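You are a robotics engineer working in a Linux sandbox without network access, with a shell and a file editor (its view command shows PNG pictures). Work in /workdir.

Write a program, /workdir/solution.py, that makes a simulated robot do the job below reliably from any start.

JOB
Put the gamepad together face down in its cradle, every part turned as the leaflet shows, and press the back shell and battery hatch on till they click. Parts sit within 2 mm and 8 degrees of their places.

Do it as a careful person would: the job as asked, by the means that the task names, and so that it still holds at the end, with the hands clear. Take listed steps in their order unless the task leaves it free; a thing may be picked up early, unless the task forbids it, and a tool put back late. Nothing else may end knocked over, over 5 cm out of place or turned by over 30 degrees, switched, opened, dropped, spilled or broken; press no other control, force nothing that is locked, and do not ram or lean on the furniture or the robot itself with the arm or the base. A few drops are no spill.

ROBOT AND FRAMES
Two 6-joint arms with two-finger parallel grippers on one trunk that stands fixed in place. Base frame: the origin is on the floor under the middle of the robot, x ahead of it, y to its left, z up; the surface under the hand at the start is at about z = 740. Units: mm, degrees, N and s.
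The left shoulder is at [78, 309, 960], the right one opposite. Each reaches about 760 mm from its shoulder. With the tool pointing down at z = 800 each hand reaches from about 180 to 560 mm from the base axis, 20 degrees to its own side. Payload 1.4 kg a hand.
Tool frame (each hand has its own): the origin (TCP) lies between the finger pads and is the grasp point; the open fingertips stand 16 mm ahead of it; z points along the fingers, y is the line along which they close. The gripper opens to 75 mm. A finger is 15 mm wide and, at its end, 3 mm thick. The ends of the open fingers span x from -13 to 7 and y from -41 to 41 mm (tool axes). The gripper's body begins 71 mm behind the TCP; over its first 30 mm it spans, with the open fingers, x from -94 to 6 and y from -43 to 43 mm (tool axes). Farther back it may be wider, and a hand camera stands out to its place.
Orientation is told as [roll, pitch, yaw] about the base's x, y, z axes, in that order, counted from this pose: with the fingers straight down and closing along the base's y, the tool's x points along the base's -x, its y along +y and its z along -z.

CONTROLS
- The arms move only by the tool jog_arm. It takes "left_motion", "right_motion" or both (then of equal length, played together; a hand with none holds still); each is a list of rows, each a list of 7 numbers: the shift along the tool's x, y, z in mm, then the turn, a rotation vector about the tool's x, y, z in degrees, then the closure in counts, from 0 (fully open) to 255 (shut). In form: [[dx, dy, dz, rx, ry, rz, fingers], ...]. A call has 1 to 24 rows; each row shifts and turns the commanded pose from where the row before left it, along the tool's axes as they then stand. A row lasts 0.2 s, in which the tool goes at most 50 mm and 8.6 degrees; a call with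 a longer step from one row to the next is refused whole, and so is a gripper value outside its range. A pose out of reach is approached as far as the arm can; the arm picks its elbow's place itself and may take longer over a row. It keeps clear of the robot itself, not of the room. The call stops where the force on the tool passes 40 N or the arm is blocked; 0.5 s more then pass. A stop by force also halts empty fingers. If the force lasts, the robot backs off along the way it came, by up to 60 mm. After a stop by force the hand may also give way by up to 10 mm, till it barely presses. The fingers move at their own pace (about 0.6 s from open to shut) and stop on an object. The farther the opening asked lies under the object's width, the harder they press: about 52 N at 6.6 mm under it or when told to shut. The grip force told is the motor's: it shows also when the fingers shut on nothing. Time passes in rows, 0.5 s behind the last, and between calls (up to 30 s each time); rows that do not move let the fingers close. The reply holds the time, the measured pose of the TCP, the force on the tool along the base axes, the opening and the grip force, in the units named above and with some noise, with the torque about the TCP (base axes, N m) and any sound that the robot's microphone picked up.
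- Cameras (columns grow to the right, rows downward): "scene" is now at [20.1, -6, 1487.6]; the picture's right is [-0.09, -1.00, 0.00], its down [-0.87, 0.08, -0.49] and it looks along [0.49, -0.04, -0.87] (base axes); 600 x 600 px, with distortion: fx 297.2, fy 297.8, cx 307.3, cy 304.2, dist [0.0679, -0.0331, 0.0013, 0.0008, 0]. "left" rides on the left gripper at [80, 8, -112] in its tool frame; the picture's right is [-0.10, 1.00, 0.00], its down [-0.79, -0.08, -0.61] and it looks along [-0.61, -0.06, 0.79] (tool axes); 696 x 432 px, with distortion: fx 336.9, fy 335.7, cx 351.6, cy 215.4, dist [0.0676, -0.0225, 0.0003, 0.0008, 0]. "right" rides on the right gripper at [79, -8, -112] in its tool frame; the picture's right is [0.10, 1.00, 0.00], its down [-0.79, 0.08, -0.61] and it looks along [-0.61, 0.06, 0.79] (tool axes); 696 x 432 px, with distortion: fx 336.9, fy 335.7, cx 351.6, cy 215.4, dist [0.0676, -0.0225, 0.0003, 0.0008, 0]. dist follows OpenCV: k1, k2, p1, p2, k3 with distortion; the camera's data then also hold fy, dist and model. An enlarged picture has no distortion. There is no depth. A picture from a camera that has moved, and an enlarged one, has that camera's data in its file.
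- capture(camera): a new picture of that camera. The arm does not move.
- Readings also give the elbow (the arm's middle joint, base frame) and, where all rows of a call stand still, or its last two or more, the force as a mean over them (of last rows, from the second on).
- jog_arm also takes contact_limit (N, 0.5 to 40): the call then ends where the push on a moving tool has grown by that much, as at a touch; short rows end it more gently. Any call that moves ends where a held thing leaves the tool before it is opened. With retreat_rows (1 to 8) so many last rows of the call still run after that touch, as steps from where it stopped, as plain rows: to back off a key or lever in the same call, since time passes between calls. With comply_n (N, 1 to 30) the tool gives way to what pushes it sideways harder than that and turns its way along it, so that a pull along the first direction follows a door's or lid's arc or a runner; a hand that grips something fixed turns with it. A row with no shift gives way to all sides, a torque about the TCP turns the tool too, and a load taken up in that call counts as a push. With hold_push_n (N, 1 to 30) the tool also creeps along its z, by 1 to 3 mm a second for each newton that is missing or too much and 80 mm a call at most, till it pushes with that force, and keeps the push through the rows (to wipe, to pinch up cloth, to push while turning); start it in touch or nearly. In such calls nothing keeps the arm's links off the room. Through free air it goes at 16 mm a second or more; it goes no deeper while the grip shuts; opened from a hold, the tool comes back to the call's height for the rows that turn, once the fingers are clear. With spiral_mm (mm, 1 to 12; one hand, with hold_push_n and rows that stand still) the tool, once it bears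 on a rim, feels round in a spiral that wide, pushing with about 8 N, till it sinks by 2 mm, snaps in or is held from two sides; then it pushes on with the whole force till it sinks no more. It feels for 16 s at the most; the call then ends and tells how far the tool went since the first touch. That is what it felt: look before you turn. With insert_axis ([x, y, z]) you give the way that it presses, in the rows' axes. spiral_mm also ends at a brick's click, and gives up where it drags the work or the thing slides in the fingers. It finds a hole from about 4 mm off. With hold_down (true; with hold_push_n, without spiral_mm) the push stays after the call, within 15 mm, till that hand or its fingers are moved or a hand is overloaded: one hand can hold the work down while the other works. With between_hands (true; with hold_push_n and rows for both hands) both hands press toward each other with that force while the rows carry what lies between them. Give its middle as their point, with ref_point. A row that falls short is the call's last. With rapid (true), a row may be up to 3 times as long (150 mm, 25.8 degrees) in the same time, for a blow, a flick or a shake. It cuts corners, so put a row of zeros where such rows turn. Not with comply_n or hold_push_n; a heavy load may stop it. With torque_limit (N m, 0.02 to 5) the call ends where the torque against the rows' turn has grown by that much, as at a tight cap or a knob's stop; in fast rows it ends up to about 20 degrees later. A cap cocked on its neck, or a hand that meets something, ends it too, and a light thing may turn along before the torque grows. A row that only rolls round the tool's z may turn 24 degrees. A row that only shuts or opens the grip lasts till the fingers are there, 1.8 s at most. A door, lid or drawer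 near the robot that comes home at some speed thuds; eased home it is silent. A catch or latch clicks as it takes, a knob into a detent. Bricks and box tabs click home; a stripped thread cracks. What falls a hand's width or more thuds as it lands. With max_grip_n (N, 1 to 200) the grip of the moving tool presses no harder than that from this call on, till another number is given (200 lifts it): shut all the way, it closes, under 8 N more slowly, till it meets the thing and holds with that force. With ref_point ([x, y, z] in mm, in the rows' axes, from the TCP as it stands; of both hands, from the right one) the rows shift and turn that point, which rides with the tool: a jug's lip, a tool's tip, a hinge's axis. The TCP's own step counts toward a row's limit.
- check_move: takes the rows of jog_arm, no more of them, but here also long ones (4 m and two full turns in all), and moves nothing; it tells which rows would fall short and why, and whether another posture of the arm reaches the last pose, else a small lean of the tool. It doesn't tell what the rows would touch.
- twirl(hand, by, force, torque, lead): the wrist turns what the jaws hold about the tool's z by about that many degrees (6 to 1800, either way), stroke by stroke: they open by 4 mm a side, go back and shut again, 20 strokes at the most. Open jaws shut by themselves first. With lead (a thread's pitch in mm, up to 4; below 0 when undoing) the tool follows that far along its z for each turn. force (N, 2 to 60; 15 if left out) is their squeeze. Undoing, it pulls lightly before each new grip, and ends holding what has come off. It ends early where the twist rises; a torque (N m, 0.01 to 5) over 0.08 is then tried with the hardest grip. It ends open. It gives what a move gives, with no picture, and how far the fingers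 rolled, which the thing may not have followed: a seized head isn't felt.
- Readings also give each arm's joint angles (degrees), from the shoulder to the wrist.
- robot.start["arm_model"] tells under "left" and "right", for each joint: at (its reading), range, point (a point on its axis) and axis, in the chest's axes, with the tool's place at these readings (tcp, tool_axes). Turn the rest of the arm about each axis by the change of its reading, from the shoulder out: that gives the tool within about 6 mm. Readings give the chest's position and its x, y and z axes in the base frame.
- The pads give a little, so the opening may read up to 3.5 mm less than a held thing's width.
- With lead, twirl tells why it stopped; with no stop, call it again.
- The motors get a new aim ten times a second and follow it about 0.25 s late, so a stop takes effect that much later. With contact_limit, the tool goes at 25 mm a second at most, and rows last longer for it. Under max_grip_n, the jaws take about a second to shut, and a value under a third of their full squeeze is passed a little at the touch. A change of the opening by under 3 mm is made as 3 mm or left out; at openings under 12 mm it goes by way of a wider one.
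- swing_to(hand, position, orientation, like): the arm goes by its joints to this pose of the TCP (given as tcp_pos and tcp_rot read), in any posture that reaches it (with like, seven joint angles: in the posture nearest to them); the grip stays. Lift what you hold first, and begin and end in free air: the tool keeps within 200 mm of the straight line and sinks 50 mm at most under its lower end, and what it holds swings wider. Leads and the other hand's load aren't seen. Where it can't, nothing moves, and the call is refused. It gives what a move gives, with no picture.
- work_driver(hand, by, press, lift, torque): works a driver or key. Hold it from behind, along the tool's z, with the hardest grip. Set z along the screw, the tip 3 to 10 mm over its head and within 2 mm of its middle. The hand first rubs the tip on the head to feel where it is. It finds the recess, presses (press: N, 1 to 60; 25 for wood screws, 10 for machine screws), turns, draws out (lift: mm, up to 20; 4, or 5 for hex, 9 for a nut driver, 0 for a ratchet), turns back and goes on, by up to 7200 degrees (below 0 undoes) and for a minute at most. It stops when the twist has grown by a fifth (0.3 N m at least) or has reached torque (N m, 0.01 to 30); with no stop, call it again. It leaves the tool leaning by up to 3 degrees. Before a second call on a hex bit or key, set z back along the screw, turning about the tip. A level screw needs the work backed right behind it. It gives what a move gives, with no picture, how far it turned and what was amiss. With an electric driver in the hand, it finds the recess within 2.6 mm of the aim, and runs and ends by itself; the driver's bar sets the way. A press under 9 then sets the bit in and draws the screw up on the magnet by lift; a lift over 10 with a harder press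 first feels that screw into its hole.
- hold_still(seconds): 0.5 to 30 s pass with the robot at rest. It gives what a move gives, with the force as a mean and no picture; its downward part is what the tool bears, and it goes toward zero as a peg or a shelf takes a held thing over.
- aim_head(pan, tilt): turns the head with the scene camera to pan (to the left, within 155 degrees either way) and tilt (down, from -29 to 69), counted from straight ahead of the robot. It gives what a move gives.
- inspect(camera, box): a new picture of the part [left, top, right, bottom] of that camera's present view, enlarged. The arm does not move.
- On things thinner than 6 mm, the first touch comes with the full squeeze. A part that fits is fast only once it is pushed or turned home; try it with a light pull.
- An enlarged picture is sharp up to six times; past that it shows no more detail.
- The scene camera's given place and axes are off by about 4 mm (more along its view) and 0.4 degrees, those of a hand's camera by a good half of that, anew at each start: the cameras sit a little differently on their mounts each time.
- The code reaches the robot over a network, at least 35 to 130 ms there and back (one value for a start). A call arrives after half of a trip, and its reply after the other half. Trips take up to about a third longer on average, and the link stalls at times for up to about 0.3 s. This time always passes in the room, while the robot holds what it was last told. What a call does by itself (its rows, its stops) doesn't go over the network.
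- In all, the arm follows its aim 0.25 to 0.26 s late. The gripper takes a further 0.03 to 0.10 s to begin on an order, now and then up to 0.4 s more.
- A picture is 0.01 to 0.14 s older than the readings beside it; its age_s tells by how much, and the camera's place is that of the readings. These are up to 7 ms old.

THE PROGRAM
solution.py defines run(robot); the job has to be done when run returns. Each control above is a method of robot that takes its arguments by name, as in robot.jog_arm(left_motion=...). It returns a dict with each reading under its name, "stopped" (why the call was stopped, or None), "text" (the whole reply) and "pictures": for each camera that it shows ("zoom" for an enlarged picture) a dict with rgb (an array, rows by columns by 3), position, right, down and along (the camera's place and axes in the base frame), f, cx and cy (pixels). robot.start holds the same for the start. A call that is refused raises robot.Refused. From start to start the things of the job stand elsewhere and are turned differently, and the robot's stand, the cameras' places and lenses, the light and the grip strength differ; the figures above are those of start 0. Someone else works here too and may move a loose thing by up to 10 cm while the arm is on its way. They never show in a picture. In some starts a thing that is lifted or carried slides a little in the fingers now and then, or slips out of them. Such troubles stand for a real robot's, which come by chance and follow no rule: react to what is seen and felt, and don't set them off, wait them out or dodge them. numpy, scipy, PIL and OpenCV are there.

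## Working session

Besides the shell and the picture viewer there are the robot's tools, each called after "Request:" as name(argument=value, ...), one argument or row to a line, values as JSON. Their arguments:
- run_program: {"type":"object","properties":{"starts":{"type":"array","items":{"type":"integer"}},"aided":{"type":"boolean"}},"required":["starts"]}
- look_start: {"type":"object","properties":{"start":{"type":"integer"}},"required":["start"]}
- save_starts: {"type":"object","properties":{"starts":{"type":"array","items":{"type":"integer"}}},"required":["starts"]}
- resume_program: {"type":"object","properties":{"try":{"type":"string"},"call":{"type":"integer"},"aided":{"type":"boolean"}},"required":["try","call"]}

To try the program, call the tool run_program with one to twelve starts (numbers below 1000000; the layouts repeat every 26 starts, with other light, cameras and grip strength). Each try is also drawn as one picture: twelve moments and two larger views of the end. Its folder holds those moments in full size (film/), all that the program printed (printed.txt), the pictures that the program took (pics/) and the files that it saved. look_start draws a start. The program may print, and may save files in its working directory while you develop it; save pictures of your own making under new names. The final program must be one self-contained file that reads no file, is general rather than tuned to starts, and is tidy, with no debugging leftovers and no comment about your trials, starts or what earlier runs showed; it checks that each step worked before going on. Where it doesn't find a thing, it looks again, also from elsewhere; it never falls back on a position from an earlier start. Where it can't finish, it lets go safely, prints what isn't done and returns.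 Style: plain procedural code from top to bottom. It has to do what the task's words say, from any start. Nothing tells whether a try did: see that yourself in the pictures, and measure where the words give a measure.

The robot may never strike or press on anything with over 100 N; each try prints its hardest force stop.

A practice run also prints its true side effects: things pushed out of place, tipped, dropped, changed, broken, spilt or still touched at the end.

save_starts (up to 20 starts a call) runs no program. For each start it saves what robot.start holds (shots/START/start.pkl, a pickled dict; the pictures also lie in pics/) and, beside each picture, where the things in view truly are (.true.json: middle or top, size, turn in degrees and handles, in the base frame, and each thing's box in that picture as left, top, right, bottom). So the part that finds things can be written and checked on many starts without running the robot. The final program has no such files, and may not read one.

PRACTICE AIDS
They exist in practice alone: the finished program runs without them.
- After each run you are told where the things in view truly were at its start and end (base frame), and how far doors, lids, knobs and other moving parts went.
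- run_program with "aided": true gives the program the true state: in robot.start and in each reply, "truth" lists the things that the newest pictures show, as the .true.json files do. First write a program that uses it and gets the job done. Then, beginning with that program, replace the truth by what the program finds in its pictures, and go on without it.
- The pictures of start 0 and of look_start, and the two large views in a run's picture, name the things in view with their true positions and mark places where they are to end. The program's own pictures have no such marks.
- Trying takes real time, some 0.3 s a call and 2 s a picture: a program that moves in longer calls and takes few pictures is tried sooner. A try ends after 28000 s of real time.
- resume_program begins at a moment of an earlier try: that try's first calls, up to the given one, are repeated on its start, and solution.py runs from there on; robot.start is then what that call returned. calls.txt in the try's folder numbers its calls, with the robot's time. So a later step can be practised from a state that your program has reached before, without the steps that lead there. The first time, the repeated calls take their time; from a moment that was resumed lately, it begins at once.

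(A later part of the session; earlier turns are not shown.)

```bash
cd /workdir; wc -l src/*.py; cat dev/build.sh; cat dev/r1.py; cat dev/hook.py; cat dev/ed.py
```

```text
    72 src/a_geometry.py
   309 src/b_arm.py
   119 src/c_shapes.py
    40 src/d1_hand.py
    41 src/d2_shell.py
   178 src/e_parts.py
   174 src/f_vision.py
   155 src/g_station.py
   100 src/h_map.py
   234 src/i_find.py
   130 src/j_plan.py
    46 src/k_move.py
   511 src/l_handle.py
    40 src/m_run.py
  2149 total
#!/bin/bash
# usage: build.sh [extra.py]  -> solution.py with development hook ; lib.py for offline use
cd /workdir
(echo "import os; os.environ['OMP_NUM_THREADS']=os.environ['OPENBLAS_NUM_THREADS']='1'"; cat src/*.py $1 dev/hook.py) > solution.py
(cat src/*.py; echo "def note(*a,**k): pass") > dev/lib.py
python3 -c "import ast;ast.parse(open('solution.py').read())"
_final = run
def run(robot):
    if not restore():
        _final(robot)
    else:
        try:
            for k, layer in enumerate(LAYERS):
                if pending(layer) or len(PLACED) == sum(map(len, LAYERS[:k + 1])):
                    fit_layer(robot, layer)
        except Failure as why:
            print('FAILED', why)
        withdraw(robot)
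    note('final', view=snap(robot, 'scene', STATION['cradle'][:3, 3], 90))
# ---- development hook
import pickle, time, traceback
np.set_printoptions(precision=2, suppress=True, linewidth=220)
LOGF = open('notes.txt', 'w'); VIEWS = []; T0 = time.time(); NOTES = []; CALLS = [0]
def plain(view):
    v = {k: view[k] for k in ('camera', 'pose', 'f', 'size', 'centre', 'q', 'lash', 'opening', 'n', 'tool', 'call') if k in view}
    return v
def fmt(v):
    if isinstance(v, np.ndarray) and v.shape == (4, 4): return fmt(np.r_[v[:3, 3], rotvec(v[:3, :3])])
    if isinstance(v, np.ndarray): return '[' + ' '.join(f'{x:.2f}'.rstrip('0').rstrip('.') for x in v.ravel()) + ']'
    if isinstance(v, (float, np.floating)): return f'{v:.2f}'
    return str(v)
def note(*words, view=None, items=(), **kw):
    names = {id(m): n for n, m in MODEL_NAMES().items()}
    if view is not None and 'n' in view: NOTES.append((view['n'], words, [(names.get(id(m)), T) for m, T in items]))
    print(f"c{CALLS[0]}", *map(fmt, words), *([f"#{view['n']}"] if view is not None and 'n' in view else []), *[f'{k}={fmt(v)}' for k, v in kw.items()], flush=True, file=LOGF)
def MODEL_NAMES():
    out = {'shell': SHELL, 'holes': SHELL_HOLES}
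    for n, k in globals().get('KINDS', {}).items(): out[n] = k['model']
    return out
_snap = snap
def snap(robot, camera, *a, **kw):
    view = _snap(robot, camera, *a, **kw); view['n'] = len(VIEWS); view['call'] = CALLS[0]
    if camera in SIDE: view['tool'] = tool_pose(camera)
    VIEWS.append(plain(view)); return view
MOVES = []
_command = command
def command(robot, hand, aims, **kw):
    q0, a0 = ARMS[hand]['q'].copy(), inverse(hand, ARMS[hand]['aim'])
    ok = _command(robot, hand, aims, **kw); r = ARMS[hand]['reply']
    MOVES.append(dict(call=CALLS[0], hand=hand, q0=q0, a0=a0, aims=np.array(aims), q=ARMS[hand]['q'].copy(), motors=ARMS[hand]['motors'].copy(), force=r[hand + '_force'], moment=r[hand + '_moment'], joints=r[hand + '_joint angles'], t=r['t'], aim=ARMS[hand]['aim'].copy(), pose=read_pose(r, hand), opening=r[hand + '_grip_width'], tag=TAG[0]))
    return ok
TAG = ['']
class Counted:
    def __init__(self, robot): self._r = robot; self.start = robot.start; self.Refused = robot.Refused; self.truth = []; self.log = []
    def __getattr__(self, name):
        def call(**kw):
            r = getattr(self._r, name)(**kw); CALLS[0] += 1
            if 'truth' in r: self.truth.append((CALLS[0], r['truth']))
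            if r.get('stopped') or 'out of reach' in r.get('text', ''): note('STOPPED', r['stopped'], [l for l in r['text'].split('\n') if not l.startswith(('left_', 'right_', 'chest', 'head', 't:')) and 'allow a turn' not in l])
            elif name != 'inspect':
                extra = [l for l in r['text'].split('\n') if not l.startswith(('left_', 'right_', 'chest', 'head', 't:')) and 'allow a turn' not in l]
                if extra: note('TEXT', extra)
            return r
        return call
def checkpoint(name):
    strip = lambda p: p and {k: v for k, v in p.items() if k != 'kind'}
    pickle.dump(dict(call=CALLS[0], arms={h: dict(a, reply=None, held=strip(a['held'])) for h, a in ARMS.items()}, loose=[strip(p) for p in LOOSE], placed=[strip(p) for p in PLACED],
                     mistaken=MISTAKEN, lost=LOST, station={k: v for k, v in STATION.items() if k not in ('floor', 'fixed', 'lowest', 'cradle area')}), open(f'ck_{name}.pkl', 'wb'))
def restore():
    import base64
    if 'RESUME' not in globals(): return False
    d = pickle.loads(base64.b64decode(RESUME)); full = lambda p: p and dict(p, kind=KINDS[p['name']])
    for h, a in d['arms'].items(): ARMS[h] = dict(a, held=full(a['held']))
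    STATION.update(d['station']); map_station(); LOOSE[:] = map(full, d['loose']); PLACED[:] = map(full, d['placed']); MISTAKEN[:] = d['mistaken']; CALLS[0] = d['call']
    LOST.update(d.get('lost', ()))
    for p in LOOSE + PLACED: p.setdefault('handled', 'width' in p); p.setdefault('misses', 0); p.setdefault('eye', STATION['head'][:3, 3])
    return True
_run = run
def run(robot):
    robot = Counted(robot)
    try: _run(robot)
    except Exception: traceback.print_exc(file=__import__('sys').stdout)
    finally:
        print('real', round(time.time() - T0), 'cpu', round(time.process_time()))
        pickle.dump(dict(moves=MOVES, views=VIEWS, notes=NOTES, truth=robot.truth, arms={h: {k: v for k, v in a.items() if k not in ('reply', 'held')} for h, a in ARMS.items()},
                         station={k: v for k, v in STATION.items() if k not in ('floor', 'fixed', 'lowest', 'cradle area')}), open('log.pkl', 'wb'))
def sub(f,*pairs):
    f=f if '/' in f else __import__('glob').glob('/workdir/src/'+f+'*')[0]
    s=open(f).read()
    for a,b in zip(pairs[::2],pairs[1::2]):
        assert a in s,(f,a)
        s=s.replace(a,b)
    open(f,'w').write(s)
def between(f,a,b,new):
    f=f if '/' in f else __import__('glob').glob('/workdir/src/'+f+'*')[0]
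    s=open(f).read(); i=s.index(a); j=s.index(b,i+1) if b else len(s)
    open(f,'w').write(s[:i]+new+s[j:])
```

```bash
cd /workdir; cat src/l_handle.py
```

```text
# ---------------------------------------------------------------- looking at parts with a hand's camera

def surroundings(part=None):
    """The models and poses of everything that may hide a part."""
    bodies = [(FIXTURES, STATION['cradle']), (SHELL, STATION['shell'])]
    bodies += [(other['kind']['model'], STATION['shell'] @ other['pose']) for other in PLACED]
    return bodies + [(other['kind']['model'], other['pose']) for other in LOOSE if other is not part]


def forget(part):
    LOOSE[:] = [other for other in LOOSE if other is not part]


def give_up_on(part):
    MISTAKEN.append((part['name'], part['pose'][:3, 3]))
    if part['handled']:
        LOST.add(part['name'])
    forget(part)


def lookout(part, turn):
    """A hand, and a pose for it that gives its camera a steep view of a part."""
    point, radius = part['pose'][:3, 3], part['kind']['model']['radius']
    heights, options = widened(obstacle_map(part), 15) + 8, []
    for hand, pitch, farther in itertools.product(SIDE, range(-5, 50, 5), (0, 25, 50)):
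        bearing = np.degrees(np.arctan2(point[1] - 300 * SIDE[hand], point[0] - 60))
        for share in (1, 0.5, 0):
            T = viewpoint(point, bearing + turn * share, pitch, 180 + 1.2 * radius + farther, 15 + radius / 14)
            q = joints_for(hand, T)
            if leeway(q) > 8:
                at_work = abs(PARKED[hand] - ARMS[hand]['q']).max() > 5
                cost = pitch + farther / 3 + abs(turn) * (1 - share) - 12 * at_work - SIDE[hand] * point[1] / 15
                options.append((-cost - 3 * max(clearance(hand, T, heights)[0], 0), (hand, T)))
    if not options:
        raise Failure(f'the {part["name"]} is out of reach')
    return ranked(options)[0][1]


def look_at(robot, part, turn):
    """Bring a hand's camera over a part. Gives that hand."""
    hand, T = lookout(part, turn)
    visit(robot, hand, T, part)
    if ARMS[hand]['opening'] < 70:
        set_fingers(robot, hand, 75)
    return hand


def hand_views(robot):
    """Pictures of the work place from close by, as far as the hands reach."""
    views = []
    for point in work_place():
        try:
            hand = look_at(robot, dict(name='work place', kind=KINDS['back shell'], pose=at(*point)), 0)
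            views.append(snap(robot, hand, point, 150))
        except Failure:
            recover(robot)
    return views


def grounded(part, T, view, score):
    """A part's size tells its distance and its tilt only roughly, so set it onto what bears it, on the line
    of sight on which it was last seen."""
    kind, point, sight = part['kind'], T[:3, 3], part['pose'][:3, 3] - part['eye']
    ups = (kind['lies'][:, 2] @ kind['symmetries'][:, :3, :3]).reshape(-1, 3) @ T[:3, :3].T
    tilt = np.degrees(np.cross(ups[ups[:, 2].argmax()], [0, 0, 1]))
    highest = widened(obstacle_map(part, False), 1)

    def merit(result):
        aside = norm(np.cross(result[1][:3, 3] - part['eye'], sight)) / norm(sight)
        return result[0] * (1 - 0.01 * abs(result[1][2, 3] - point[2])) * (2 + np.exp(-0.5 * (aside / 4) ** 2))

    if norm(tilt) < 10:
        R = rotation(tilt) @ T[:3, :3]
        flats = [lying_low(kind, R, view, point), lying(kind, R, view, point, highest), lying(kind, R, view, point)]
        fits = [judge(kind, P, view, belief(2, 2, 0.1, 0.2, 0.2, 10), surroundings(part), (8, 4, 2.5))
                for P in {round(P[2, 3]): P for P in flats}.values()]
        flat_score, flat = max(fits, key=merit)
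        note('  flat', scores=np.array([f[0] for f in fits]), free=score, tilt=tilt, dz=np.array([f[1][2, 3] - point[2] for f in fits]), chosen=flat[2, 3])
        if max(fit_[0] for fit_ in fits) > 0.88 * score:
            return flat
    low, high = lying_low(kind, T[:3, :3], view, point), lying(kind, T[:3, :3], view, point, highest)
    return sorted([low, T, high], key=lambda P: P[2, 3])[1]


def examine(robot, hand, part, doubt, any_way_up=True):
    """Find a loose part, up to `doubt` mm from where it is thought to be. Tells how clearly it was seen."""
    kind, point = part['kind'], part['pose'][:3, 3]
    view = snap(robot, hand, point, kind['model']['radius'] + doubt + 2)

    def best_with(rotations):
        poses = [part['pose']]
        for R in rotations:
            high, low = lying(kind, R, view, point), lying_low(kind, R, view, point)
            poses += [high] + [low] * int(high[2, 3] - low[2, 3] > 4)
        return recognise(kind, view, poses, doubt, 3, surroundings(part))

    score, T = best_with(kind['lies'] if any_way_up else [])
    if any_way_up and score < 0.5 and kind['model']['radius'] < 27:
        other_score, P = best_with(kind['tumbled'])
        note('  tumbled', score=score, other=other_score)
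        score, T = (other_score, P) if other_score > 1.1 * score else (score, T)
    if score > 0.3:
        T = grounded(part, T, view, score)
    score *= credit(part['name'], T, part['handled'] or part['name'] in LOST)
    note('examine', part['name'], view=view, items=[(kind['model'], T)], score=score, off=offset(T, part['pose']), T=T, up=T[2, :3])
    if score > 0.3:
        part.update(pose=T, eye=view['pose'][:3, 3])
    return score


def find(robot, name, seat, troubles):
    """A loose part of this kind, seen from close by, or None. A doubtful one is taken only if no better one
    turns up. After each trouble it is looked at from another side."""
    doubtful = []
    for attempt in range(10):
        parts = [part for part in LOOSE if part['name'] == name]
        if parts:
            part = min(parts, key=lambda p: norm(p['pose'][:3, 3] - seat[:3, 3]) - 1000 * p['handled'])
            for turn in np.roll([0, 45, -45, 90, -90], -troubles)[:2]:
                score = examine(robot, look_at(robot, part, turn), part, 14)
                if score > (0.3 if part['handled'] else 0.45):
                    return part
                if score > 0.3:
                    doubtful.append((score, dict(part)))
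            give_up_on(part)
        if attempt > 2 and doubtful:
            LOOSE.append(ranked(doubtful)[0][1])
            return LOOSE[-1]
        if attempt % 3 == 0:
            survey(robot, head_views(robot), [other for other in KINDS if missing(other) > 0])
        else:
            survey(robot, (head_views if attempt % 3 == 1 else hand_views)(robot), [name], name in LOST)
    return None


def cross_turn(view, T, others):
    """By how much the direction pad's cross is turned from a pose that fits its disc."""
    prior = belief(0.1, 0.1, 0.1, 0.2, 0.2, 3, axes=T[:3, :3])
    fits = [fit(CROSS, T @ at(yaw=yaw), [view], prior, others, (6, 3), gap=3) for yaw in range(-42, 48, 6)]
    P, support, _ = max(fits, key=lambda f: f[1])
    note('  cross', view=view, items=[(CROSS, P)], supports=np.array([f[1] for f in fits]), turn=rotvec((inv(T) @ P)[:3, :3])[2])
    return at(yaw=rotvec((inv(T) @ P)[:3, :3])[2] if support > 0.3 else 0)


def locate_held(view, hand, others=()):
    """Measure how the held part sits in the fingers. What the picture cannot tell is taken from how it was
    gripped, unless it has clearly slid. Tells whether the part was seen."""
    part, T = ARMS[hand]['held'], tool_pose(hand)
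    if ARMS[hand]['opening'] < part['width'] - 5:
        raise Failure(f'the {part["name"]} slipped out of the fingers')
    kind, last = part['kind'], T @ part['in_hand']
    factor = reduction(kind['model'], pixels_per_mm(view, last[:3, 3]))
    small, pinch, reaches = reduced(view, factor), at(*carry(T, PINCH)), (2 * factor + 1, factor + 2, 2.5)
    firm, loose = (belief(*spreads, axes=T[:3, :3], pivot=pinch[:3, 3] - last[:3, 3])
                   for spreads in ((1.3, 0.5, 1.3, 0.8, 2, 0.8), (1.5, 0.6, 2, 1.5, 6, 1.5)))
    starts = [last, slide(kind['model'], last, small, 1.5, others)[0]]
    score, P = ranked(judge(kind, P, view, firm, others, reaches, T @ part['gripped']) for P in starts)[0]
    turned = [pinch @ frame(rotation(angle * T[:3, 1])) @ inv(pinch) @ last for angle in (0, -10, 10, -22, 22)]
    results = ranked(judge(kind, slide(kind['model'], Q, small, 8, others)[0], small, loose, others) for Q in turned)
    free_score, Q = ranked(judge(kind, Q, view, loose, others, reaches) for _, Q in results[:2])[0]
    note('held', view=view, items=[(kind['model'], P), (kind['model'], Q)], score=score, off=offset(inv(T) @ P, part['gripped']), free=free_score, slid=offset(inv(T) @ Q, part['gripped']))
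    if free_score > 1.4 * score + 0.05 and score < 0.7 * part['clarity']:
        score, P, part['gripped'] = free_score, Q, inv(T) @ Q
        note('SLID')
    if score > 0.2:
        turn = cross_turn(view, P, others) if part['name'] == 'direction pad' else at()
        part.update(in_hand=inv(T) @ P @ turn, gripped=part['gripped'] @ turn, clarity=score)
    return score > 0.2


def level_shell():
    """The front shell where it was last seen. It has some play in its cradle, but stays flat."""
    return shifted(STATION['cradle'], offset(STATION['shell'], STATION['cradle']) * [1, 1, 0, 0, 0, 1])


def locate_base(view, doubt, others):
    """Refine the pose of the front shell, on the back shell once that is on."""
    model, local, hiding = SHELL, at(), [(part['kind']['model'], STATION['shell'] @ part['pose']) for part in PLACED]
    for k, part in enumerate(PLACED):
        if part['name'] == 'back shell':
            model, local, hiding = part['kind']['model'], part['pose'], hiding[k + 1:]
    expected, prior, others = level_shell() @ local, belief(1.5, 1.5, 1.2, 0.5, 0.5, 0.3), hiding + others
    scale = pixels_per_mm(view, expected[:3, 3])
    starts = [expected, slide(model, expected, view, 2 + 2 * doubt, others, max(1, round(scale / 3)))[0]]
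    fits = [fit(model, T, [view], prior, others, (max(0.8 * scale, 4), 4, 2.5), expected) for T in starts]
    T, support, _ = max(fits, key=lambda f: f[1])
    note('base', view=view, items=[(model, T)], support=support, off=offset(T, expected), total=offset(T @ inv(local), STATION['cradle']))
    if support > 0.25:
        STATION['shell'] = T @ inv(local)


# ---------------------------------------------------------------- picking and placing

def held_pose(hand):
    return tool_pose(hand) @ ARMS[hand]['held']['in_hand']


def widest_gap(grasp, width, heights):
    """How far to open the fingers for a grasp: as wide as leaves them well clear of everything."""
    for spare, margin in ((12, 2), (9, 2), (6, 0)):
        if lift_needed(widened(heights, margin), grasp, TIP_POINTS, gap_for(width, spare))[0] < 0:
            return gap_for(width, spare)
    return gap_for(width, 4.5)


def pick(robot, part, seat):
    """Grip a part and lift it. Gives the hand, and the effort planned for seating the part as it is held, if
    that can be done."""
    kind = part['kind']
    for look in range(5):
        hand, grasp, width, planned = plan(part, seat, 0.8 + 0.8 * look ** 2)
        change = offset(raised(grasp, HOVER), tool_pose(hand))
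        if look and norm(change[:3]) < 10 and norm(change[3:]) < 17:
            break
        visit(robot, hand, raised(grasp, HOVER), part)
        set_fingers(robot, hand, 75)
        if examine(robot, hand, part, 5, False) < 0.2:
            raise Failure(f'the {part["name"]} is not where it was')
    else:
        raise Failure(f'no grasp of the {part["name"]} was settled on')
    arm, weights = ARMS[hand], np.array([0.4, 0.4, 0.4, 0.05, 0.05, 0.05])
    TRIED.append((hand, grasp))
    set_fingers(robot, hand, widest_gap(grasp, width, obstacle_map(part)))
    glide(robot, hand, [raised(grasp, 20), raised(grasp, 14)], 6, learn=True)
    line_up(robot, hand, raised(grasp, 14), PINCH, weights / 2, 2)
    glide(robot, hand, [on_arc(hand, grasp, 2.5)], 4, learn=True)
    for _ in range(3):
        angle = line_up(robot, hand, grasp, PINCH, weights, 2)
        if angle < 0.15:
            break
        dip(robot, hand, angle)
    view = snap(robot, hand, part['pose'][:3, 3], kind['model']['radius'] + 5)
    note('before closing', view=view, items=[(kind['model'], part['pose'])], off=offset(tool_pose(hand), grasp), gap=arm['opening'])
    if (tool_pose(hand) - grasp)[2, 3] > 2.5:
        raise Failure(f'the fingers met something on their way to the {part["name"]}')
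    nominal, actual = inv(grasp) @ part['pose'], inv(tool_pose(hand)) @ part['pose']
    gripped = shifted(nominal, offset(actual, nominal) * [1, 0, 1, 0, 1, 0])
    set_fingers(robot, hand, 0, max_grip_n=kind['force'])
    note('closed', arm['opening'], width, force=arm['reply'][hand + '_grip_force'])
    part.update(in_hand=gripped, gripped=gripped, width=width, clarity=1)
    if not width - 4.5 < arm['opening'] < width + 2.5:
        part['misses'] += arm['opening'] < 3
        let_go(robot, hand, part)
        if part['misses'] > 1:
            give_up_on(part)
        raise Failure(f'the fingers did not close on the {part["name"]}')
    forget(part)
    arm['held'], part['handled'] = part, True
    rise(robot, hand, HOVER)
    return hand, planned if check_held(robot, hand) else None


def check_held(robot, hand):
    radius = ARMS[hand]['held']['kind']['model']['radius']
    return locate_held(snap(robot, hand, held_pose(hand)[:3, 3], radius + 8), hand)


def let_go(robot, hand, part):
    """Open the fingers just enough, and take them straight up."""
    arm = ARMS[hand]
    if arm['held']:
        part['pose'], arm['held'] = held_pose(hand), None
        LOOSE.append(part)
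    set_fingers(robot, hand, gap_for(max(part['width'], arm['opening']), 3.5), rows=2)
    rise(robot, hand, HOVER)
    set_fingers(robot, hand, 75)


def sink(robot, hand, level_of, lift):
    """Lower the held part straight down till it is `lift` over a pose, or will go no further."""
    for _ in range(3):
        way = held_pose(hand)[2, 3] - level_of[2, 3] - lift
        note('  sink', way)
        if way < 0.7:
            return
        glide(robot, hand, [raised(tool_pose(hand), -min(way, 12))], 2.5)


def put_down(robot, hand, seat):
    """Lay the held part on the mat so that it can be gripped better."""
    part = ARMS[hand]['held']
    poses, rests, _ = stopovers(part, seat)
    leans = frame(rotation(np.outer(TILTS, part['in_hand'][1, :3])))
    poses = poses[:, None, None] @ part['kind']['symmetries'][:, None] @ leans
    costs, lifts = held_effort(hand, poses, 12)
    costs += rests.clip(0, 100)[:, None, None] + TILT_COSTS + 0.2 * lifts
    k = np.unravel_index(costs.argmin(), costs.shape)
    if np.isinf(costs[k]):
        raise Failure(f'there is no place to put the {part["name"]} down')
    pose, lift = poses[k], max(lifts[k], MAT + 0.3 - carry(poses[k], part['kind']['skin'])[:, 2].min())
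    note('put down', cost=costs[k], pose=pose, lift=lift, tilt=TILTS[k[2]])
    visit(robot, hand, raised(pose, lift + 12) @ inv(part['in_hand']))
    check_held(robot, hand)
    sink(robot, hand, pose, lift)
    let_go(robot, hand, part)


def observe(robot, hand, seat, doubt):
    """Measure the held part and the shell in one picture. Tells whether both were seen."""
    model, T = ARMS[hand]['held']['kind']['model'], held_pose(hand)
    view = snap(robot, hand, [T[:3, 3], (STATION['shell'] @ seat)[:3, 3]], max(model['radius'] + 6, 22))
    locate_base(view, doubt, [(model, T)])
    seen = locate_held(view, hand, surroundings()[1:])
    note('observed', offset(held_pose(hand), STATION['shell'] @ seat))
    return seen


def insert(robot, hand, seat, planned):
    """Lower the held part into its place, given in the shell's frame, and let it go. Tells whether it went in.
    A part that sits in the fingers much worse than planned is not tried."""
    part = ARMS[hand]['held']
    kind, entry = part['kind'], part['kind']['entry']
    seats = seat @ kind['symmetries']
    tools = STATION['shell'] @ seats @ inv(part['in_hand'])
    costs, lifts = held_effort(hand, STATION['shell'] @ seats, kind['drop'] + 2)
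    costs += poor_view(tools)
    k = costs.argmin()
    note('insert', part['name'], cost=costs[k], lift=lifts[k], q=joints_for(hand, tools[k]), slant=slant(tools[k]))
    TRIED.extend((hand, T) for T in (tools if np.isinf(costs[k]) else [tools[k]]))
    if costs[k] > planned + 6:
        return False
    seat, lift, lever = seats[k], lifts[k], np.radians(kind['lever'])
    ahead = tools[k, :2, :3] @ SIGHT / norm(tools[k, :2, :3] @ SIGHT)
    weights = np.array([1, 1, 1, 0.1 + lever / 3, 0.1 + lever / 3, 0.02 + lever])
    tip = inv(seat)[:3, :3] @ [0, 0, kind['skin'][:, 2].min()]

    def goal(height):
        return at(*aside, height) @ STATION['shell'] @ seat @ inv(part['in_hand'])

    def has_turned():
        return norm(offset(goal(0), tools[k])[3:]) > 12

    aside = 0, 0
    visit(robot, hand, goal(entry + 12))
    if not observe(robot, hand, seat, 2) or has_turned():
        return False
    for aside in np.array([(0, 0), (0, 0), (1.2, 0), (-1.2, 0), (0, 1), (0, -1)]) @ [ahead, ahead[::-1] * [-1, 1]]:
        glide(robot, hand, [goal(entry + 8), on_arc(hand, goal(entry), 4.5)], 4, learn=True)
        for _ in range(2):
            observe(robot, hand, seat, 0.7)
            if has_turned():
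                return False
            angle = line_up(robot, hand, goal(entry), carry(part['in_hand'], tip), weights)
        dip(robot, hand, angle + 0.2)
        note('dipped', offset(held_pose(hand), STATION['shell'] @ seat))
        sink(robot, hand, STATION['shell'] @ seat, lift)
        observe(robot, hand, seat, 0.7)
        height = (held_pose(hand) - STATION['shell'] @ seat)[2, 3]
        if height < max(lift + 1.5, entry - 3, kind['proud'] + 1):
            let_go(robot, hand, part)
            return True
        note('BLOCKED')
        rise(robot, hand, 10)
        if height > max(entry, lift) + 3.5:
            break
    return False


def check_seat(robot, hand, part, seat):
    """Whether a part that was let go lies in its place."""
    kind = part['kind']
    view = snap(robot, hand, (STATION['shell'] @ seat)[:3, 3], max(kind['model']['radius'] + 8, 22))
    locate_base(view, 1, [(kind['model'], STATION['shell'] @ seat)])
    place = min(STATION['shell'] @ seat @ kind['symmetries'], key=lambda P: norm(offset(P, part['pose'])[3:]))
    others, prior = surroundings(part), belief(1, 1, 0.1, 0.5, 0.5, 3)
    score, T = recognise(kind, view, [place, raised(place, 4)], 6, 1, others)
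    levelled = frame(place[:3, :3], on_level(view, project(view, T[:3, 3]), place[2, 3])[0])
    fits = [judge(kind, P, view, prior, others, reaches, place) for P in (place, levelled) for reaches in ((10, 5, 2.5), (4, 2.5))]
    home_score, P = ranked(fits)[0]
    note('SEAT', part['name'], view=view, items=[(kind['model'], P)], score=home_score, off=offset(P, place), free=score, free_off=offset(T, place))
    part['pose'] = T
    return home_score > max(0.72 * score, 0.2) and norm(offset(P, place)[:3]) < 1.3


def is_seated(robot, hand, part, seat):
    """Check a part from where the hand is. A doubt is settled from two other sides, which have to agree."""
    def from_side(turn):
        return check_seat(robot, look_at(robot, dict(part, pose=STATION['shell'] @ seat), turn), part, seat)

    return check_seat(robot, hand, part, seat) or all(from_side(turn) for turn in (-40, 40))


def press(robot, point):
    """Press straight down on a point with shut fingertips till something snaps in. Tells whether it did."""
    leaning = np.array([tool(point, yaw, pitch) for yaw in range(-180, 180, 15) for pitch in range(-30, 35, 5)])
    tools, maps = leaning @ at(-1.5, 0, -16), clearance_maps(obstacle_map())
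    efforts = {hand: effort(hand, tools, 0, 3, 0, maps) for hand in SIDE}
    hand = min(SIDE, key=lambda hand: efforts[hand][0].min())
    arm, k = ARMS[hand], efforts[hand][0].argmin()
    if np.isinf(efforts[hand][0][k]):
        return False
    T = raised(tools[k], efforts[hand][1][k])
    note('press', hand, cost=efforts[hand][0][k], lift=efforts[hand][1][k], q=joints_for(hand, T), lean=np.degrees(np.arcsin(T[2, :2])))
    visit(robot, hand, raised(T, 25))
    set_fingers(robot, hand, 0, max_grip_n=15)
    glide(robot, hand, [raised(T, 10)], 5)
    line_up(robot, hand, raised(T, 10), PINCH, np.array([0.4, 0.4, 0.4, 0.05, 0.05, 0.05]), 2)
    glide(robot, hand, [raised(T, -1)], 3)
    checkpoint('touch')
    for force in (20, 25, 30):
        if not snapped():
            down = -read_pose(arm['reply'], hand)[2, :3]
            command(robot, hand, [inverse(hand, arm['aim'])] * 20, hold_push_n=force, insert_axis=down.tolist())
            note('pushed', force, tool=tool_pose(hand))
            arm['astray'] = True
    if not steer(robot, hand, way_up(hand, HOVER)[-1]):
        rise(robot, hand, 110)
    note('risen', tool=tool_pose(hand))
    set_fingers(robot, hand, 75)
    return snapped()


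def snapped():
    """Whether the last that was heard of a catch in this step was its snapping in."""
    return next(('snap' in sound for sound in SOUNDS[::-1] if 'snap' in sound or 'pop' in sound), False)


def recover(robot):
    """After a mishap: raise the hands, and note where a part that has slipped out should lie."""
    for hand, arm in ARMS.items():
        part = arm['held']
        if arm['astray']:
            steer(robot, hand, arm['motors'])
        if part:
            set_fingers(robot, hand, 0, rows=4)
        if part and arm['opening'] < part['width'] - 5:
            part['pose'], arm['held'] = held_pose(hand), None
            part['pose'][2, 3] += lift_needed(obstacle_map(), part['pose'], part['kind']['skin'])[0]
            LOOSE.append(part)
        if tool_pose(hand)[2, 3] < PLATE + 70:
            with contextlib.suppress(Failure):
                rise(robot, hand, HOVER)
        if not arm['held']:
            set_fingers(robot, hand, 75)


def holding():
    return [hand for hand in SIDE if ARMS[hand]['held']]


def seat_part(robot, part, seat):
    """Pick a part up and put it into its place. Tells whether it is there."""
    hand, planned = pick(robot, part, STATION['shell'] @ seat)
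    if planned is None or not insert(robot, hand, seat, planned):
        return False
    if part['kind']['crown']:
        checkpoint('lying' + part['name'][:4])
        return press(robot, carry(STATION['shell'] @ seat, part['kind']['crown']))
    return is_seated(robot, hand, part, seat)


def fit_part(robot, name, seat):
    """Find a part and put it into its place; where that goes wrong, begin again."""
    del TRIED[:], SOUNDS[:]
    troubles = 0
    for _ in range(14):
        STATION['shell'] = level_shell()
        try:
            for hand in holding():
                put_down(robot, hand, STATION['shell'] @ seat)
            part = find(robot, name, STATION['shell'] @ seat, troubles)
            if not part:
                break
            done = seat_part(robot, part, seat)
            note('SEATED' if done else 'NOT DONE')
        except Failure as trouble:
            note('TROUBLE', trouble)
            troubles += 1
            recover(robot)
            done = KINDS[name]['crown'] and snapped() and not holding()
        if done:
            forget(part)
            PLACED.append(dict(part, pose=seat))
            return
    raise Failure(f'the {name} could not be fitted')


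def review(robot, placed):
    """Look at a placed part again, since fitting its neighbours may have unseated it. If so, it is loose again."""
    part = dict(placed, pose=STATION['shell'] @ placed['pose'])
    PLACED[:] = [other for other in PLACED if other is not placed]
    LOOSE.append(part)
    try:
        seated = is_seated(robot, look_at(robot, part, 0), part, placed['pose'])
    except Failure:
        recover(robot)
        seated = True
    note('REVIEWED' if seated else 'UNSEATED', part['name'])
    if seated:
        forget(part)
        PLACED.append(placed)


def pending(steps):
    return [(name, seat) for name, seat in steps if not any(np.allclose(part['pose'], seat) for part in PLACED)]


def fit_layer(robot, layer):
    for _ in range(3):
        for name, seat in pending(layer):
            checkpoint(str(len(PLACED)))
            note('STEP', name)
            fit_part(robot, name, seat)
        checkpoint('review' + str(len(PLACED)))
        for placed in PLACED[-len(layer):-1]:
            review(robot, placed)
        if not pending(layer):
            return
    raise Failure('the parts do not stay in their places')
```

```bash
cd /workdir; cat src/a_geometry.py src/b_arm.py src/d1_hand.py
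```

```text
"""Assemble the gamepad in its cradle, in the leaflet's order.

Parts are found by fitting shape models to the edges in camera pictures. Each arm is first
calibrated on the front shell. Every part is then picked up, measured in the fingers against the
shell, lowered into its place and checked there. Units are mm and degrees; poses are 4x4 matrices.
"""
import contextlib
import functools
import itertools

import cv2
import numpy as np
from scipy.optimize import least_squares
from scipy.spatial import ConvexHull, cKDTree
from scipy.spatial.transform import Rotation


# ---------------------------------------------------------------- geometry

def spin(axis, angle):
    """Rotation (or an array of them) about axis 0, 1 or 2."""
    c, s = np.cos(np.radians(angle)), np.sin(np.radians(angle))
    i, j = (axis + 1) % 3, (axis + 2) % 3
    R = np.zeros(np.shape(angle) + (3, 3))
    R[..., axis, axis], R[..., i, i], R[..., j, j], R[..., i, j], R[..., j, i] = 1, c, c, -s, s
    return R


def frame(R, p=(0, 0, 0)):
    T = np.zeros(np.shape(R)[:-2] + (4, 4))
    T[..., :3, :3], T[..., :3, 3], T[..., 3, 3] = R, p, 1
    return T


def at(x=0, y=0, z=0, yaw=0):
    return frame(spin(2, yaw), (x, y, z))


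def inv(T):
    return np.linalg.inv(T)


def carry(T, points):
    return np.asarray(points, float) @ T[:3, :3].T + T[:3, 3]


def norm(v):
    return np.linalg.norm(v, axis=-1)


def rotation(vector):
    return Rotation.from_rotvec(vector, degrees=True).as_matrix()


def rotvec(R):
    return Rotation.from_matrix(R).as_rotvec(degrees=True)


def shifted(T, change):
    """T moved by change[:3] and turned about its own origin by change[3:], both in world axes."""
    return frame(rotation(change[3:]) @ T[:3, :3], T[:3, 3] + change[:3])


def offset(T, origin):
    """The change that `shifted` needs to make T from origin."""
    return np.r_[T[:3, 3] - origin[:3, 3], rotvec(T[:3, :3] @ origin[:3, :3].T)]


def raised(T, height):
    return at(z=height) @ T


# ---------------------------------------------------------------- arms

SIDE = {'left': 1, 'right': -1}
DOWN = np.diag([-1., 1, -1])
LOWEST = np.array([-148, -88, 16, -88, 2, -118.])
HIGHEST = np.array([148, 118, 175, 88, 178, 118.])
UPPER_ARM, FOREARM, WRIST_DROP, WRIST_TO_TCP = 264, (245, 0, 60), (0, 0, -74), (-44, 0, -166.3)
ARMS, SOUNDS = {}, []


class Failure(Exception):
    """A step that did not work."""


def chain(hand, q):
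    """Tool pose at joint angles q, with a point on each joint's axis and that axis."""
    base = spin(2, q[0])
    first = np.array([60, 300. * SIDE[hand], 960])
    shoulder = first + base @ [20, 0, 0]
    elbow = shoulder + base @ spin(1, q[1]) @ [0, 0, UPPER_ARM]
    fourth = elbow + base @ spin(1, q[1] + q[2] - 90) @ FOREARM
    link = base @ spin(1, q[1] + q[2] + q[3] - 180)
    wrist = fourth + link @ WRIST_DROP
    R = link @ spin(0, 90 - q[4]) @ spin(2, -q[5])
    points = np.array([first, shoulder, elbow, fourth, wrist, wrist])
    axes = np.array([[0, 0, 1], base[:, 1], base[:, 1], base[:, 1], -link[:, 0], -R[:, 2]])
    return frame(R @ DOWN, wrist + R @ WRIST_TO_TCP), points, axes


def forward(hand, q):
    return chain(hand, q)[0]


def inverse(hand, T):
    """Joint angles for a tool pose (or an array of them); NaN where the arm is too short."""
    R = T[..., :3, :3] @ DOWN
    wrist = T[..., :3, 3] - R @ WRIST_TO_TCP - [60, 300 * SIDE[hand], 960]
    pan = np.degrees(np.arctan2(wrist[..., 1], wrist[..., 0]))
    R = spin(2, -pan) @ R
    lean = np.degrees(np.arctan2(R[..., 0, 2], R[..., 2, 2]))
    R = spin(1, -lean) @ R
    roll = np.degrees(np.arctan2(-R[..., 1, 2], R[..., 2, 2]))
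    twist = np.degrees(np.arctan2(R[..., 0, 1], R[..., 0, 0]))
    drop = spin(1, lean) @ WRIST_DROP
    out, up = norm(wrist[..., :2]) - 20 - drop[..., 0], wrist[..., 2] - drop[..., 2]
    fore = norm(FOREARM)
    cosine = (out ** 2 + up ** 2 - UPPER_ARM ** 2 - fore ** 2) / (2 * UPPER_ARM * fore)
    bend = np.arccos(np.where(abs(cosine) < 1, cosine, np.nan))
    shoulder = np.degrees(np.arctan2(out, up) - np.arctan2(fore * np.sin(bend), UPPER_ARM + fore * np.cos(bend)))
    elbow = np.degrees(bend + np.arctan2(FOREARM[2], FOREARM[0]))
    return np.stack([pan, shoulder, elbow, lean + 180 - shoulder - elbow, 90 - roll, twist], -1)


def leeway(q, least_bend=28):
    """Degrees left to the nearest joint limit; negative out of reach. A nearly straight arm is unsteady."""
    return np.nan_to_num(np.minimum(np.minimum(q - LOWEST, HIGHEST - q).min(-1), q[..., 2] - least_bend), nan=-99)


def jacobian(hand, q, point):
    """Shift of a point that rides on the tool, and turn of the tool, per degree of each joint."""
    _, points, axes = chain(hand, q)
    return np.vstack([np.radians(np.cross(axes, point - points)).T, axes.T])


def load(hand, q):
    """Rough torque of the arm's own weight on each joint, N m."""
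    T, points, axes = chain(hand, q)
    centres = np.vstack([points[0], (points[1:4] + points[2:5]) / 2, points[4], carry(T, [-40, 0, -100])])
    masses = np.triu(np.tile([0, 1.47, 0.98, 0.47, 0.4, 0.7], (6, 1)))
    moment = masses @ centres - masses.sum(1)[:, None] * points
    return (axes * np.cross(moment, [0, 0, -9.81e-3])).sum(1)


def tool(point, yaw, pitch):
    """Tool pose with the fingers down, turned by yaw and leaning forward by pitch."""
    return frame(spin(2, yaw) @ spin(1, -pitch) @ DOWN, point)


def told_pose(position, angles):
    return frame(Rotation.from_euler('xyz', angles, degrees=True).as_matrix() @ DOWN, position)


def read_pose(reply, hand):
    return told_pose(reply[hand + '_tcp_pos'], reply[hand + '_tcp_rot'])


def told_camera(picture):
    u, _, vt = np.linalg.svd(np.c_[picture['right'], picture['down'], picture['along']])
    return frame(u @ vt, picture['position'])


# The motors' readings differ from the true pose. The correction holds each joint's offset and its give
# under load, and a shift and turn of the arm's base and of the tool.
OFFSET, GIVE, BASE, TIP = (slice(k, k + 6) for k in (0, 6, 12, 18))
USUAL_CORRECTION = np.r_[np.zeros(6), 0, 0.038, 0.058, 0.455, 0.95, 0.77, 0, 0, -1.7, 0, -1.07, 0, -1.2, 0, -0.5, 0, -0.1, 0]
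CORRECTION_SPREAD = np.r_[0.8, 0.6, 0.5, 2.8, 2.8, 2.8, 0.001, 0.007, 0.02, 0.08, 0.1, 0.1,
                          11, 6, 1.5, 0.25, 0.35, 0.01, 0.5, 0.9, 0.4, 0.15, 0.15, 0.01]
BACKLASH = np.array([0.2, 0, 0, 0, 0.08, 0.08])
SHOULDER = np.eye(6)[1]


def start_arms(robot):
    for hand in SIDE:
        T = read_pose(robot.start, hand)
        ARMS[hand] = dict(aim=T, q=inverse(hand, T), motors=inverse(hand, T), trim=np.tile(-0.4 * SHOULDER, (2, 1)),
                          astray=False, closure=0, opening=robot.start[hand + '_grip_width'], held=None,
                          reply=robot.start, correction=USUAL_CORRECTION,
                          told_mount=inv(T) @ told_camera(robot.start['pictures'][hand]))
        ARMS[hand]['mount'] = ARMS[hand]['told_mount']


def track(hand, T):
    """Take over a reading of the motors. The joints trail them by their backlash."""
    arm, motors = ARMS[hand], inverse(hand, T)
    if not np.isnan(motors).any():
        arm.update(motors=motors, q=np.clip(arm['q'], motors - BACKLASH, motors + BACKLASH))


def ends(hand, correction):
    """The correction's transforms at the arm's base and at the tool."""
    foot = at(60, 300 * SIDE[hand], 960)
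    return shifted(foot, correction[BASE]) @ inv(foot), shifted(at(), correction[TIP])


def corrected(hand, q, correction):
    base, tip = ends(hand, correction)
    return base @ forward(hand, q + correction[OFFSET] + correction[GIVE] * load(hand, q)) @ tip


def tool_pose(hand):
    return corrected(hand, ARMS[hand]['q'], ARMS[hand]['correction'])


def joints_for(hand, T):
    """Joint angles that bring the tool truly to T (or to an array of poses), but for the load."""
    correction = ARMS[hand]['correction']
    base, tip = ends(hand, correction)
    return inverse(hand, inv(base) @ T @ inv(tip)) - correction[OFFSET]


def exact_joints(hand, T):
    q = joints_for(hand, T)
    if leeway(q, 0) < 0:
        raise Failure('a pose is out of reach')
    give = ARMS[hand]['correction'][GIVE]
    return q - give * load(hand, q - give * load(hand, q))


def take_reply(hand, reply):
    """Note where a move has ended. Tells whether it ran as told; if not, the commanded poses of both
    hands are in doubt."""
    track(hand, read_pose(reply, hand))
    ARMS[hand].update(reply=reply, opening=reply[hand + '_grip_width'])
    SOUNDS.extend(line for line in reply['text'].splitlines() if line.startswith('heard'))
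    if reply['stopped'] or 'out of reach' in reply['text']:
        for side, arm in ARMS.items():
            arm.update(aim=read_pose(reply, side), astray=True)
        return False
    return True


def command(robot, hand, aims, **options):
    """Send joint commands as rows, rounded as the robot rounds them. Tells whether all of them ran."""
    arm = ARMS[hand]
    for first in range(0, len(aims), 24):
        rows = []
        for q in aims[first:first + 24]:
            step = inv(arm['aim']) @ forward(hand, np.clip(q, LOWEST, HIGHEST))
            shift, turn = step[:3, 3].round(1), rotvec(step[:3, :3]).round(2)
            arm['aim'] = arm['aim'] @ frame(rotation(turn), shift)
            rows.append([*shift.tolist(), *turn.tolist(), arm['closure']])
        try:
            reply = robot.jog_arm(**{hand + '_motion': rows}, **options)
        except robot.Refused:
            arm.update(aim=read_pose(arm['reply'], hand), astray=True)
            return False
        if not take_reply(hand, reply):
            return False
    return True


def steer(robot, hand, q):
    """Go to joint angles close by with an absolute command, which makes the commanded pose known again.
    Tells whether the robot did so."""
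    arm, T = ARMS[hand], forward(hand, q + ARMS[hand]['trim'].mean(0))
    position, angles = T[:3, 3].round(1), Rotation.from_matrix(T[:3, :3] @ DOWN).as_euler('xyz', degrees=True).round(2)
    try:
        reply = robot.swing_to(hand=hand, position=position.tolist(), orientation=angles.tolist(),
                               like=list(arm['reply'][hand + '_joint angles']))
    except robot.Refused:
        return False
    arm.update(aim=told_pose(position, angles), astray=False)
    return take_reply(hand, reply)


def in_rows(hand, aims):
    """Fill in commands so that no step is longer than a row may be."""
    rows = []
    for last, q in zip(aims, aims[1:]):
        change = offset(forward(hand, q), forward(hand, last))
        count = int(max(norm(change[:3]) / 47, norm(change[3:]) / 8.1)) + 1
        rows += list(np.linspace(last, q, count + 1)[1:])
    return rows


def lead(hand, q, way):
    """How far each joint's command must be ahead of it to move it that way (+1 or -1)."""
    friction = np.array([0.3, 0.42, 0.6, 0.4, 0.62, 0.5]) + [0, 0.09, 0, 0.15, 0, 0] * abs(load(hand, q))
    return way * (friction + BACKLASH) + np.where(way > 0, *ARMS[hand]['trim'])


def follow(robot, hand, path, learn=False):
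    """Go through a list of joint angles and end gently. A joint that moves is led by its friction; one
    that does not is commanded to the middle of its friction, so that it stays put."""
    arm = ARMS[hand]
    if arm['astray']:
        steer(robot, hand, arm['motors'])
    reached = turned = arm['q']
    aims, aim, way = [inverse(hand, arm['aim'])], arm['motors'] + arm['trim'].mean(0), np.zeros(6)
    for q in path:
        step = q - reached
        moved = (abs(step) > 0.05) | (way * step > 0)
        turned = np.where(moved & (way * step < 0), reached, turned)
        way, reached = np.where(moved, np.sign(step), way), np.where(moved, q, reached)
        ahead = np.maximum(way * (q + lead(hand, q, way)), way * aims[-1] + 0.7 * abs(step))
        aim = np.where(moved, way * ahead, aim)
        aims.append(aim)
    aims[-1:] = [aims[-2] + (aim - aims[-2]) * share for share in (0.5, 0.85, 1, 1)]
    arm['q'] = turned
    if not command(robot, hand, in_rows(hand, aims)):
        raise Failure('the arm was stopped')
    if learn:
        miss = np.clip(path[-1] - arm['q'], -0.5, 0.5) * (way * (arm['q'] - turned) > 0.6)
        arm['trim'] += 0.15 * miss * [way > 0, way < 0]


def straight(hand, goals, pace):
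    """Joint angles that take the tool in straight lines through poses, `pace` mm a row."""
    path, T = [], tool_pose(hand)
    for goal in goals:
        change = offset(goal, T)
        count = int(max(norm(change[:3]) / pace, norm(change[3:]) / 5)) + 1
        path += [exact_joints(hand, shifted(T, change * k / count)) for k in range(1, count + 1)]
        T = goal
    return path


def glide(robot, hand, goals, pace, learn=False):
    follow(robot, hand, straight(hand, goals, pace), learn)


def fine_step(hand, goal, local, weights):
    """The joint steps that take a point on the tool to its place at a goal close by. They use the
    shoulder and as few other joints as will do, since each joint that starts to slip adds scatter."""
    arm, T = ARMS[hand], tool_pose(hand)
    point, correction = carry(T, local), arm['correction']
    J = jacobian(hand, arm['q'] + correction[OFFSET], carry(inv(ends(hand, correction)[0]), point)) * weights[:, None]
    wish = np.r_[carry(goal, local) - point, offset(goal, T)[3:]] * weights
    scatter = 0.03 + (J ** 2).sum(0) * np.array([0.15, 0, 0.11, 0.08, 0.08, 0.1]) ** 2
    options = []
    for used in itertools.product((0, 1), (1,), *[(0, 1)] * 4):
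        K = J * used
        steps = np.linalg.solve(K.T @ K + 0.01 * np.eye(6), K.T @ wish)
        options.append((((wish - K @ steps) ** 2).sum() + scatter @ used + 0.01 * steps @ steps, steps))
    note('  step', wish / weights, left=np.sqrt(options[0][0]), steps=min(options, key=lambda option: option[0])[1])
    return min(options, key=lambda option: option[0])[1]


def line_up(robot, hand, goal, local, weights, tries=5):
    """Nudge the arm till its shoulder alone can finish a small move. Gives the shoulder's step for that."""
    steps = fine_step(hand, goal, local, weights)
    while tries and abs(steps * (1 - SHOULDER)).max() > 0.05:
        follow(robot, hand, [ARMS[hand]['q'] + steps * (1 - SHOULDER)])
        steps, tries = fine_step(hand, goal, local, weights), tries - 1
    return steps[1]


def dip(robot, hand, angle):
    """Move by the shoulder alone, which keeps the tool on an exact arc."""
    follow(robot, hand, list(ARMS[hand]['q'] + np.linspace(0, angle * SHOULDER, int(abs(angle) / 0.25) + 2)[1:]))


def arc_step(hand, T, height):
    """The shoulder's step that lifts the tool by a height from a pose."""
    return -np.degrees(height / norm(T[:2, 3] - [80, 300 * SIDE[hand]])) * SHOULDER


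def on_arc(hand, T, height):
    """The pose that is so much higher than T on the shoulder's arc."""
    return corrected(hand, exact_joints(hand, T) + arc_step(hand, T, height), ARMS[hand]['correction'])


def way_up(hand, height):
    """Joint angles that lift the tool straight up as far as the arm reaches, and from there by the shoulder."""
    T = tool_pose(hand)
    reach = max(h for h in np.linspace(0, height, 7) if h == 0 or leeway(joints_for(hand, raised(T, h)), 25) > 0)
    path = straight(hand, [raised(T, min(reach, height / 6)), raised(T, reach)], 12) if reach else [ARMS[hand]['q']]
    return path + [path[-1] + arc_step(hand, T, h) for h in np.arange(6, height - reach + 5, 6)]


def rise(robot, hand, height):
    follow(robot, hand, way_up(hand, height))


def set_fingers(robot, hand, opening, rows=1, **options):
    ARMS[hand]['closure'] = int(np.clip(round(255 * (1 - opening / 75)), 0, 255))
    command(robot, hand, [inverse(hand, ARMS[hand]['aim'])] * rows, **options)


def finger(side):
    """A finger's pieces in the tool's frame, with its inner face at y = 0."""
    tip = [(7, 0, 15.55), (7, 2.17, 16), (7, 2.98, 14.94), (-4.1, 0, 15.55), (-4.1, 2.17, 16), (-5.1, 2.98, 14.94)]
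    knee = [(7, 0, -11.9), (7, 7.71, -11.9), (-28.35, 0, -11.9), (-28.35, 4, -11.9)]
    root = [(7, 0, -45.3), (7, 21.5, -45.3), (-70, 0, -45.3), (-70, 6, -45.3)]
    heel = [(7, 0, -66), (7, 30, -66), (-94, 0, -66), (-94, 8, -66)]
    return [np.array(piece) * [1, side, 1] for piece in (tip + knee, knee + root, root + heel)]


@functools.lru_cache(maxsize=500)
def gripper(opening):
    fingers = [solid(piece + [0, side * opening / 2, 0]) for side in (1, -1) for piece in finger(side)]
    model = shape(fingers + [prism(rectangle(-44, 0, 102, 90), -130, -64)])
    heights = model['edges'][:, [2, 5]]
    upright = (np.ptp(heights, axis=1) > 0.1) & (heights.min(1) > -46)
    model['edges'] = model['edges'][upright | (heights.min(1) > 14)]
    model['edges'][:, 12] = 0
    return model


def hand_points():
    """Points on the hand for clearance checks: close together on the fingertips, farther apart on the
    rest. The fourth column tells which way a point goes as the fingers open."""
    tips, rest = [], []
    for side in (1, -1):
        pieces = [solid(piece) for piece in finger(side)]
        fine, coarse = surface(pieces[0], 2.2)[0], np.vstack([surface(piece, 11)[0] for piece in pieces])
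        tips.append(np.insert(fine[fine[:, 2] > -6], 3, side, axis=1))
        rest.append(np.insert(coarse[coarse[:, 2] < -10], 3, side, axis=1))
    camera = carry(frame(spin(1, -37.6), (87, 0, -121)), block((0, 0, 0), (24, 40, 24)))
    for piece, spacing in ((block((-44, 0, -80), (102, 90, 30)), 25), (block((-44, 0, -150), (60, 60, 110)), 40),
                           (block((-80, 0, -60), (30, 90, 14)), 25), (block((40, 0, -120), (80, 24, 10)), 16), (camera, 14)):
        rest.append(np.insert(surface(solid(piece), spacing)[0], 3, 0, axis=1))
    return np.float32(np.vstack(tips)), np.float32(np.vstack(rest))


TIP_POINTS, BODY_POINTS = hand_points()
PINCH, SIGHT = np.array([2, 0, 12.5]), np.array([-0.53, 0, 0.848])
```

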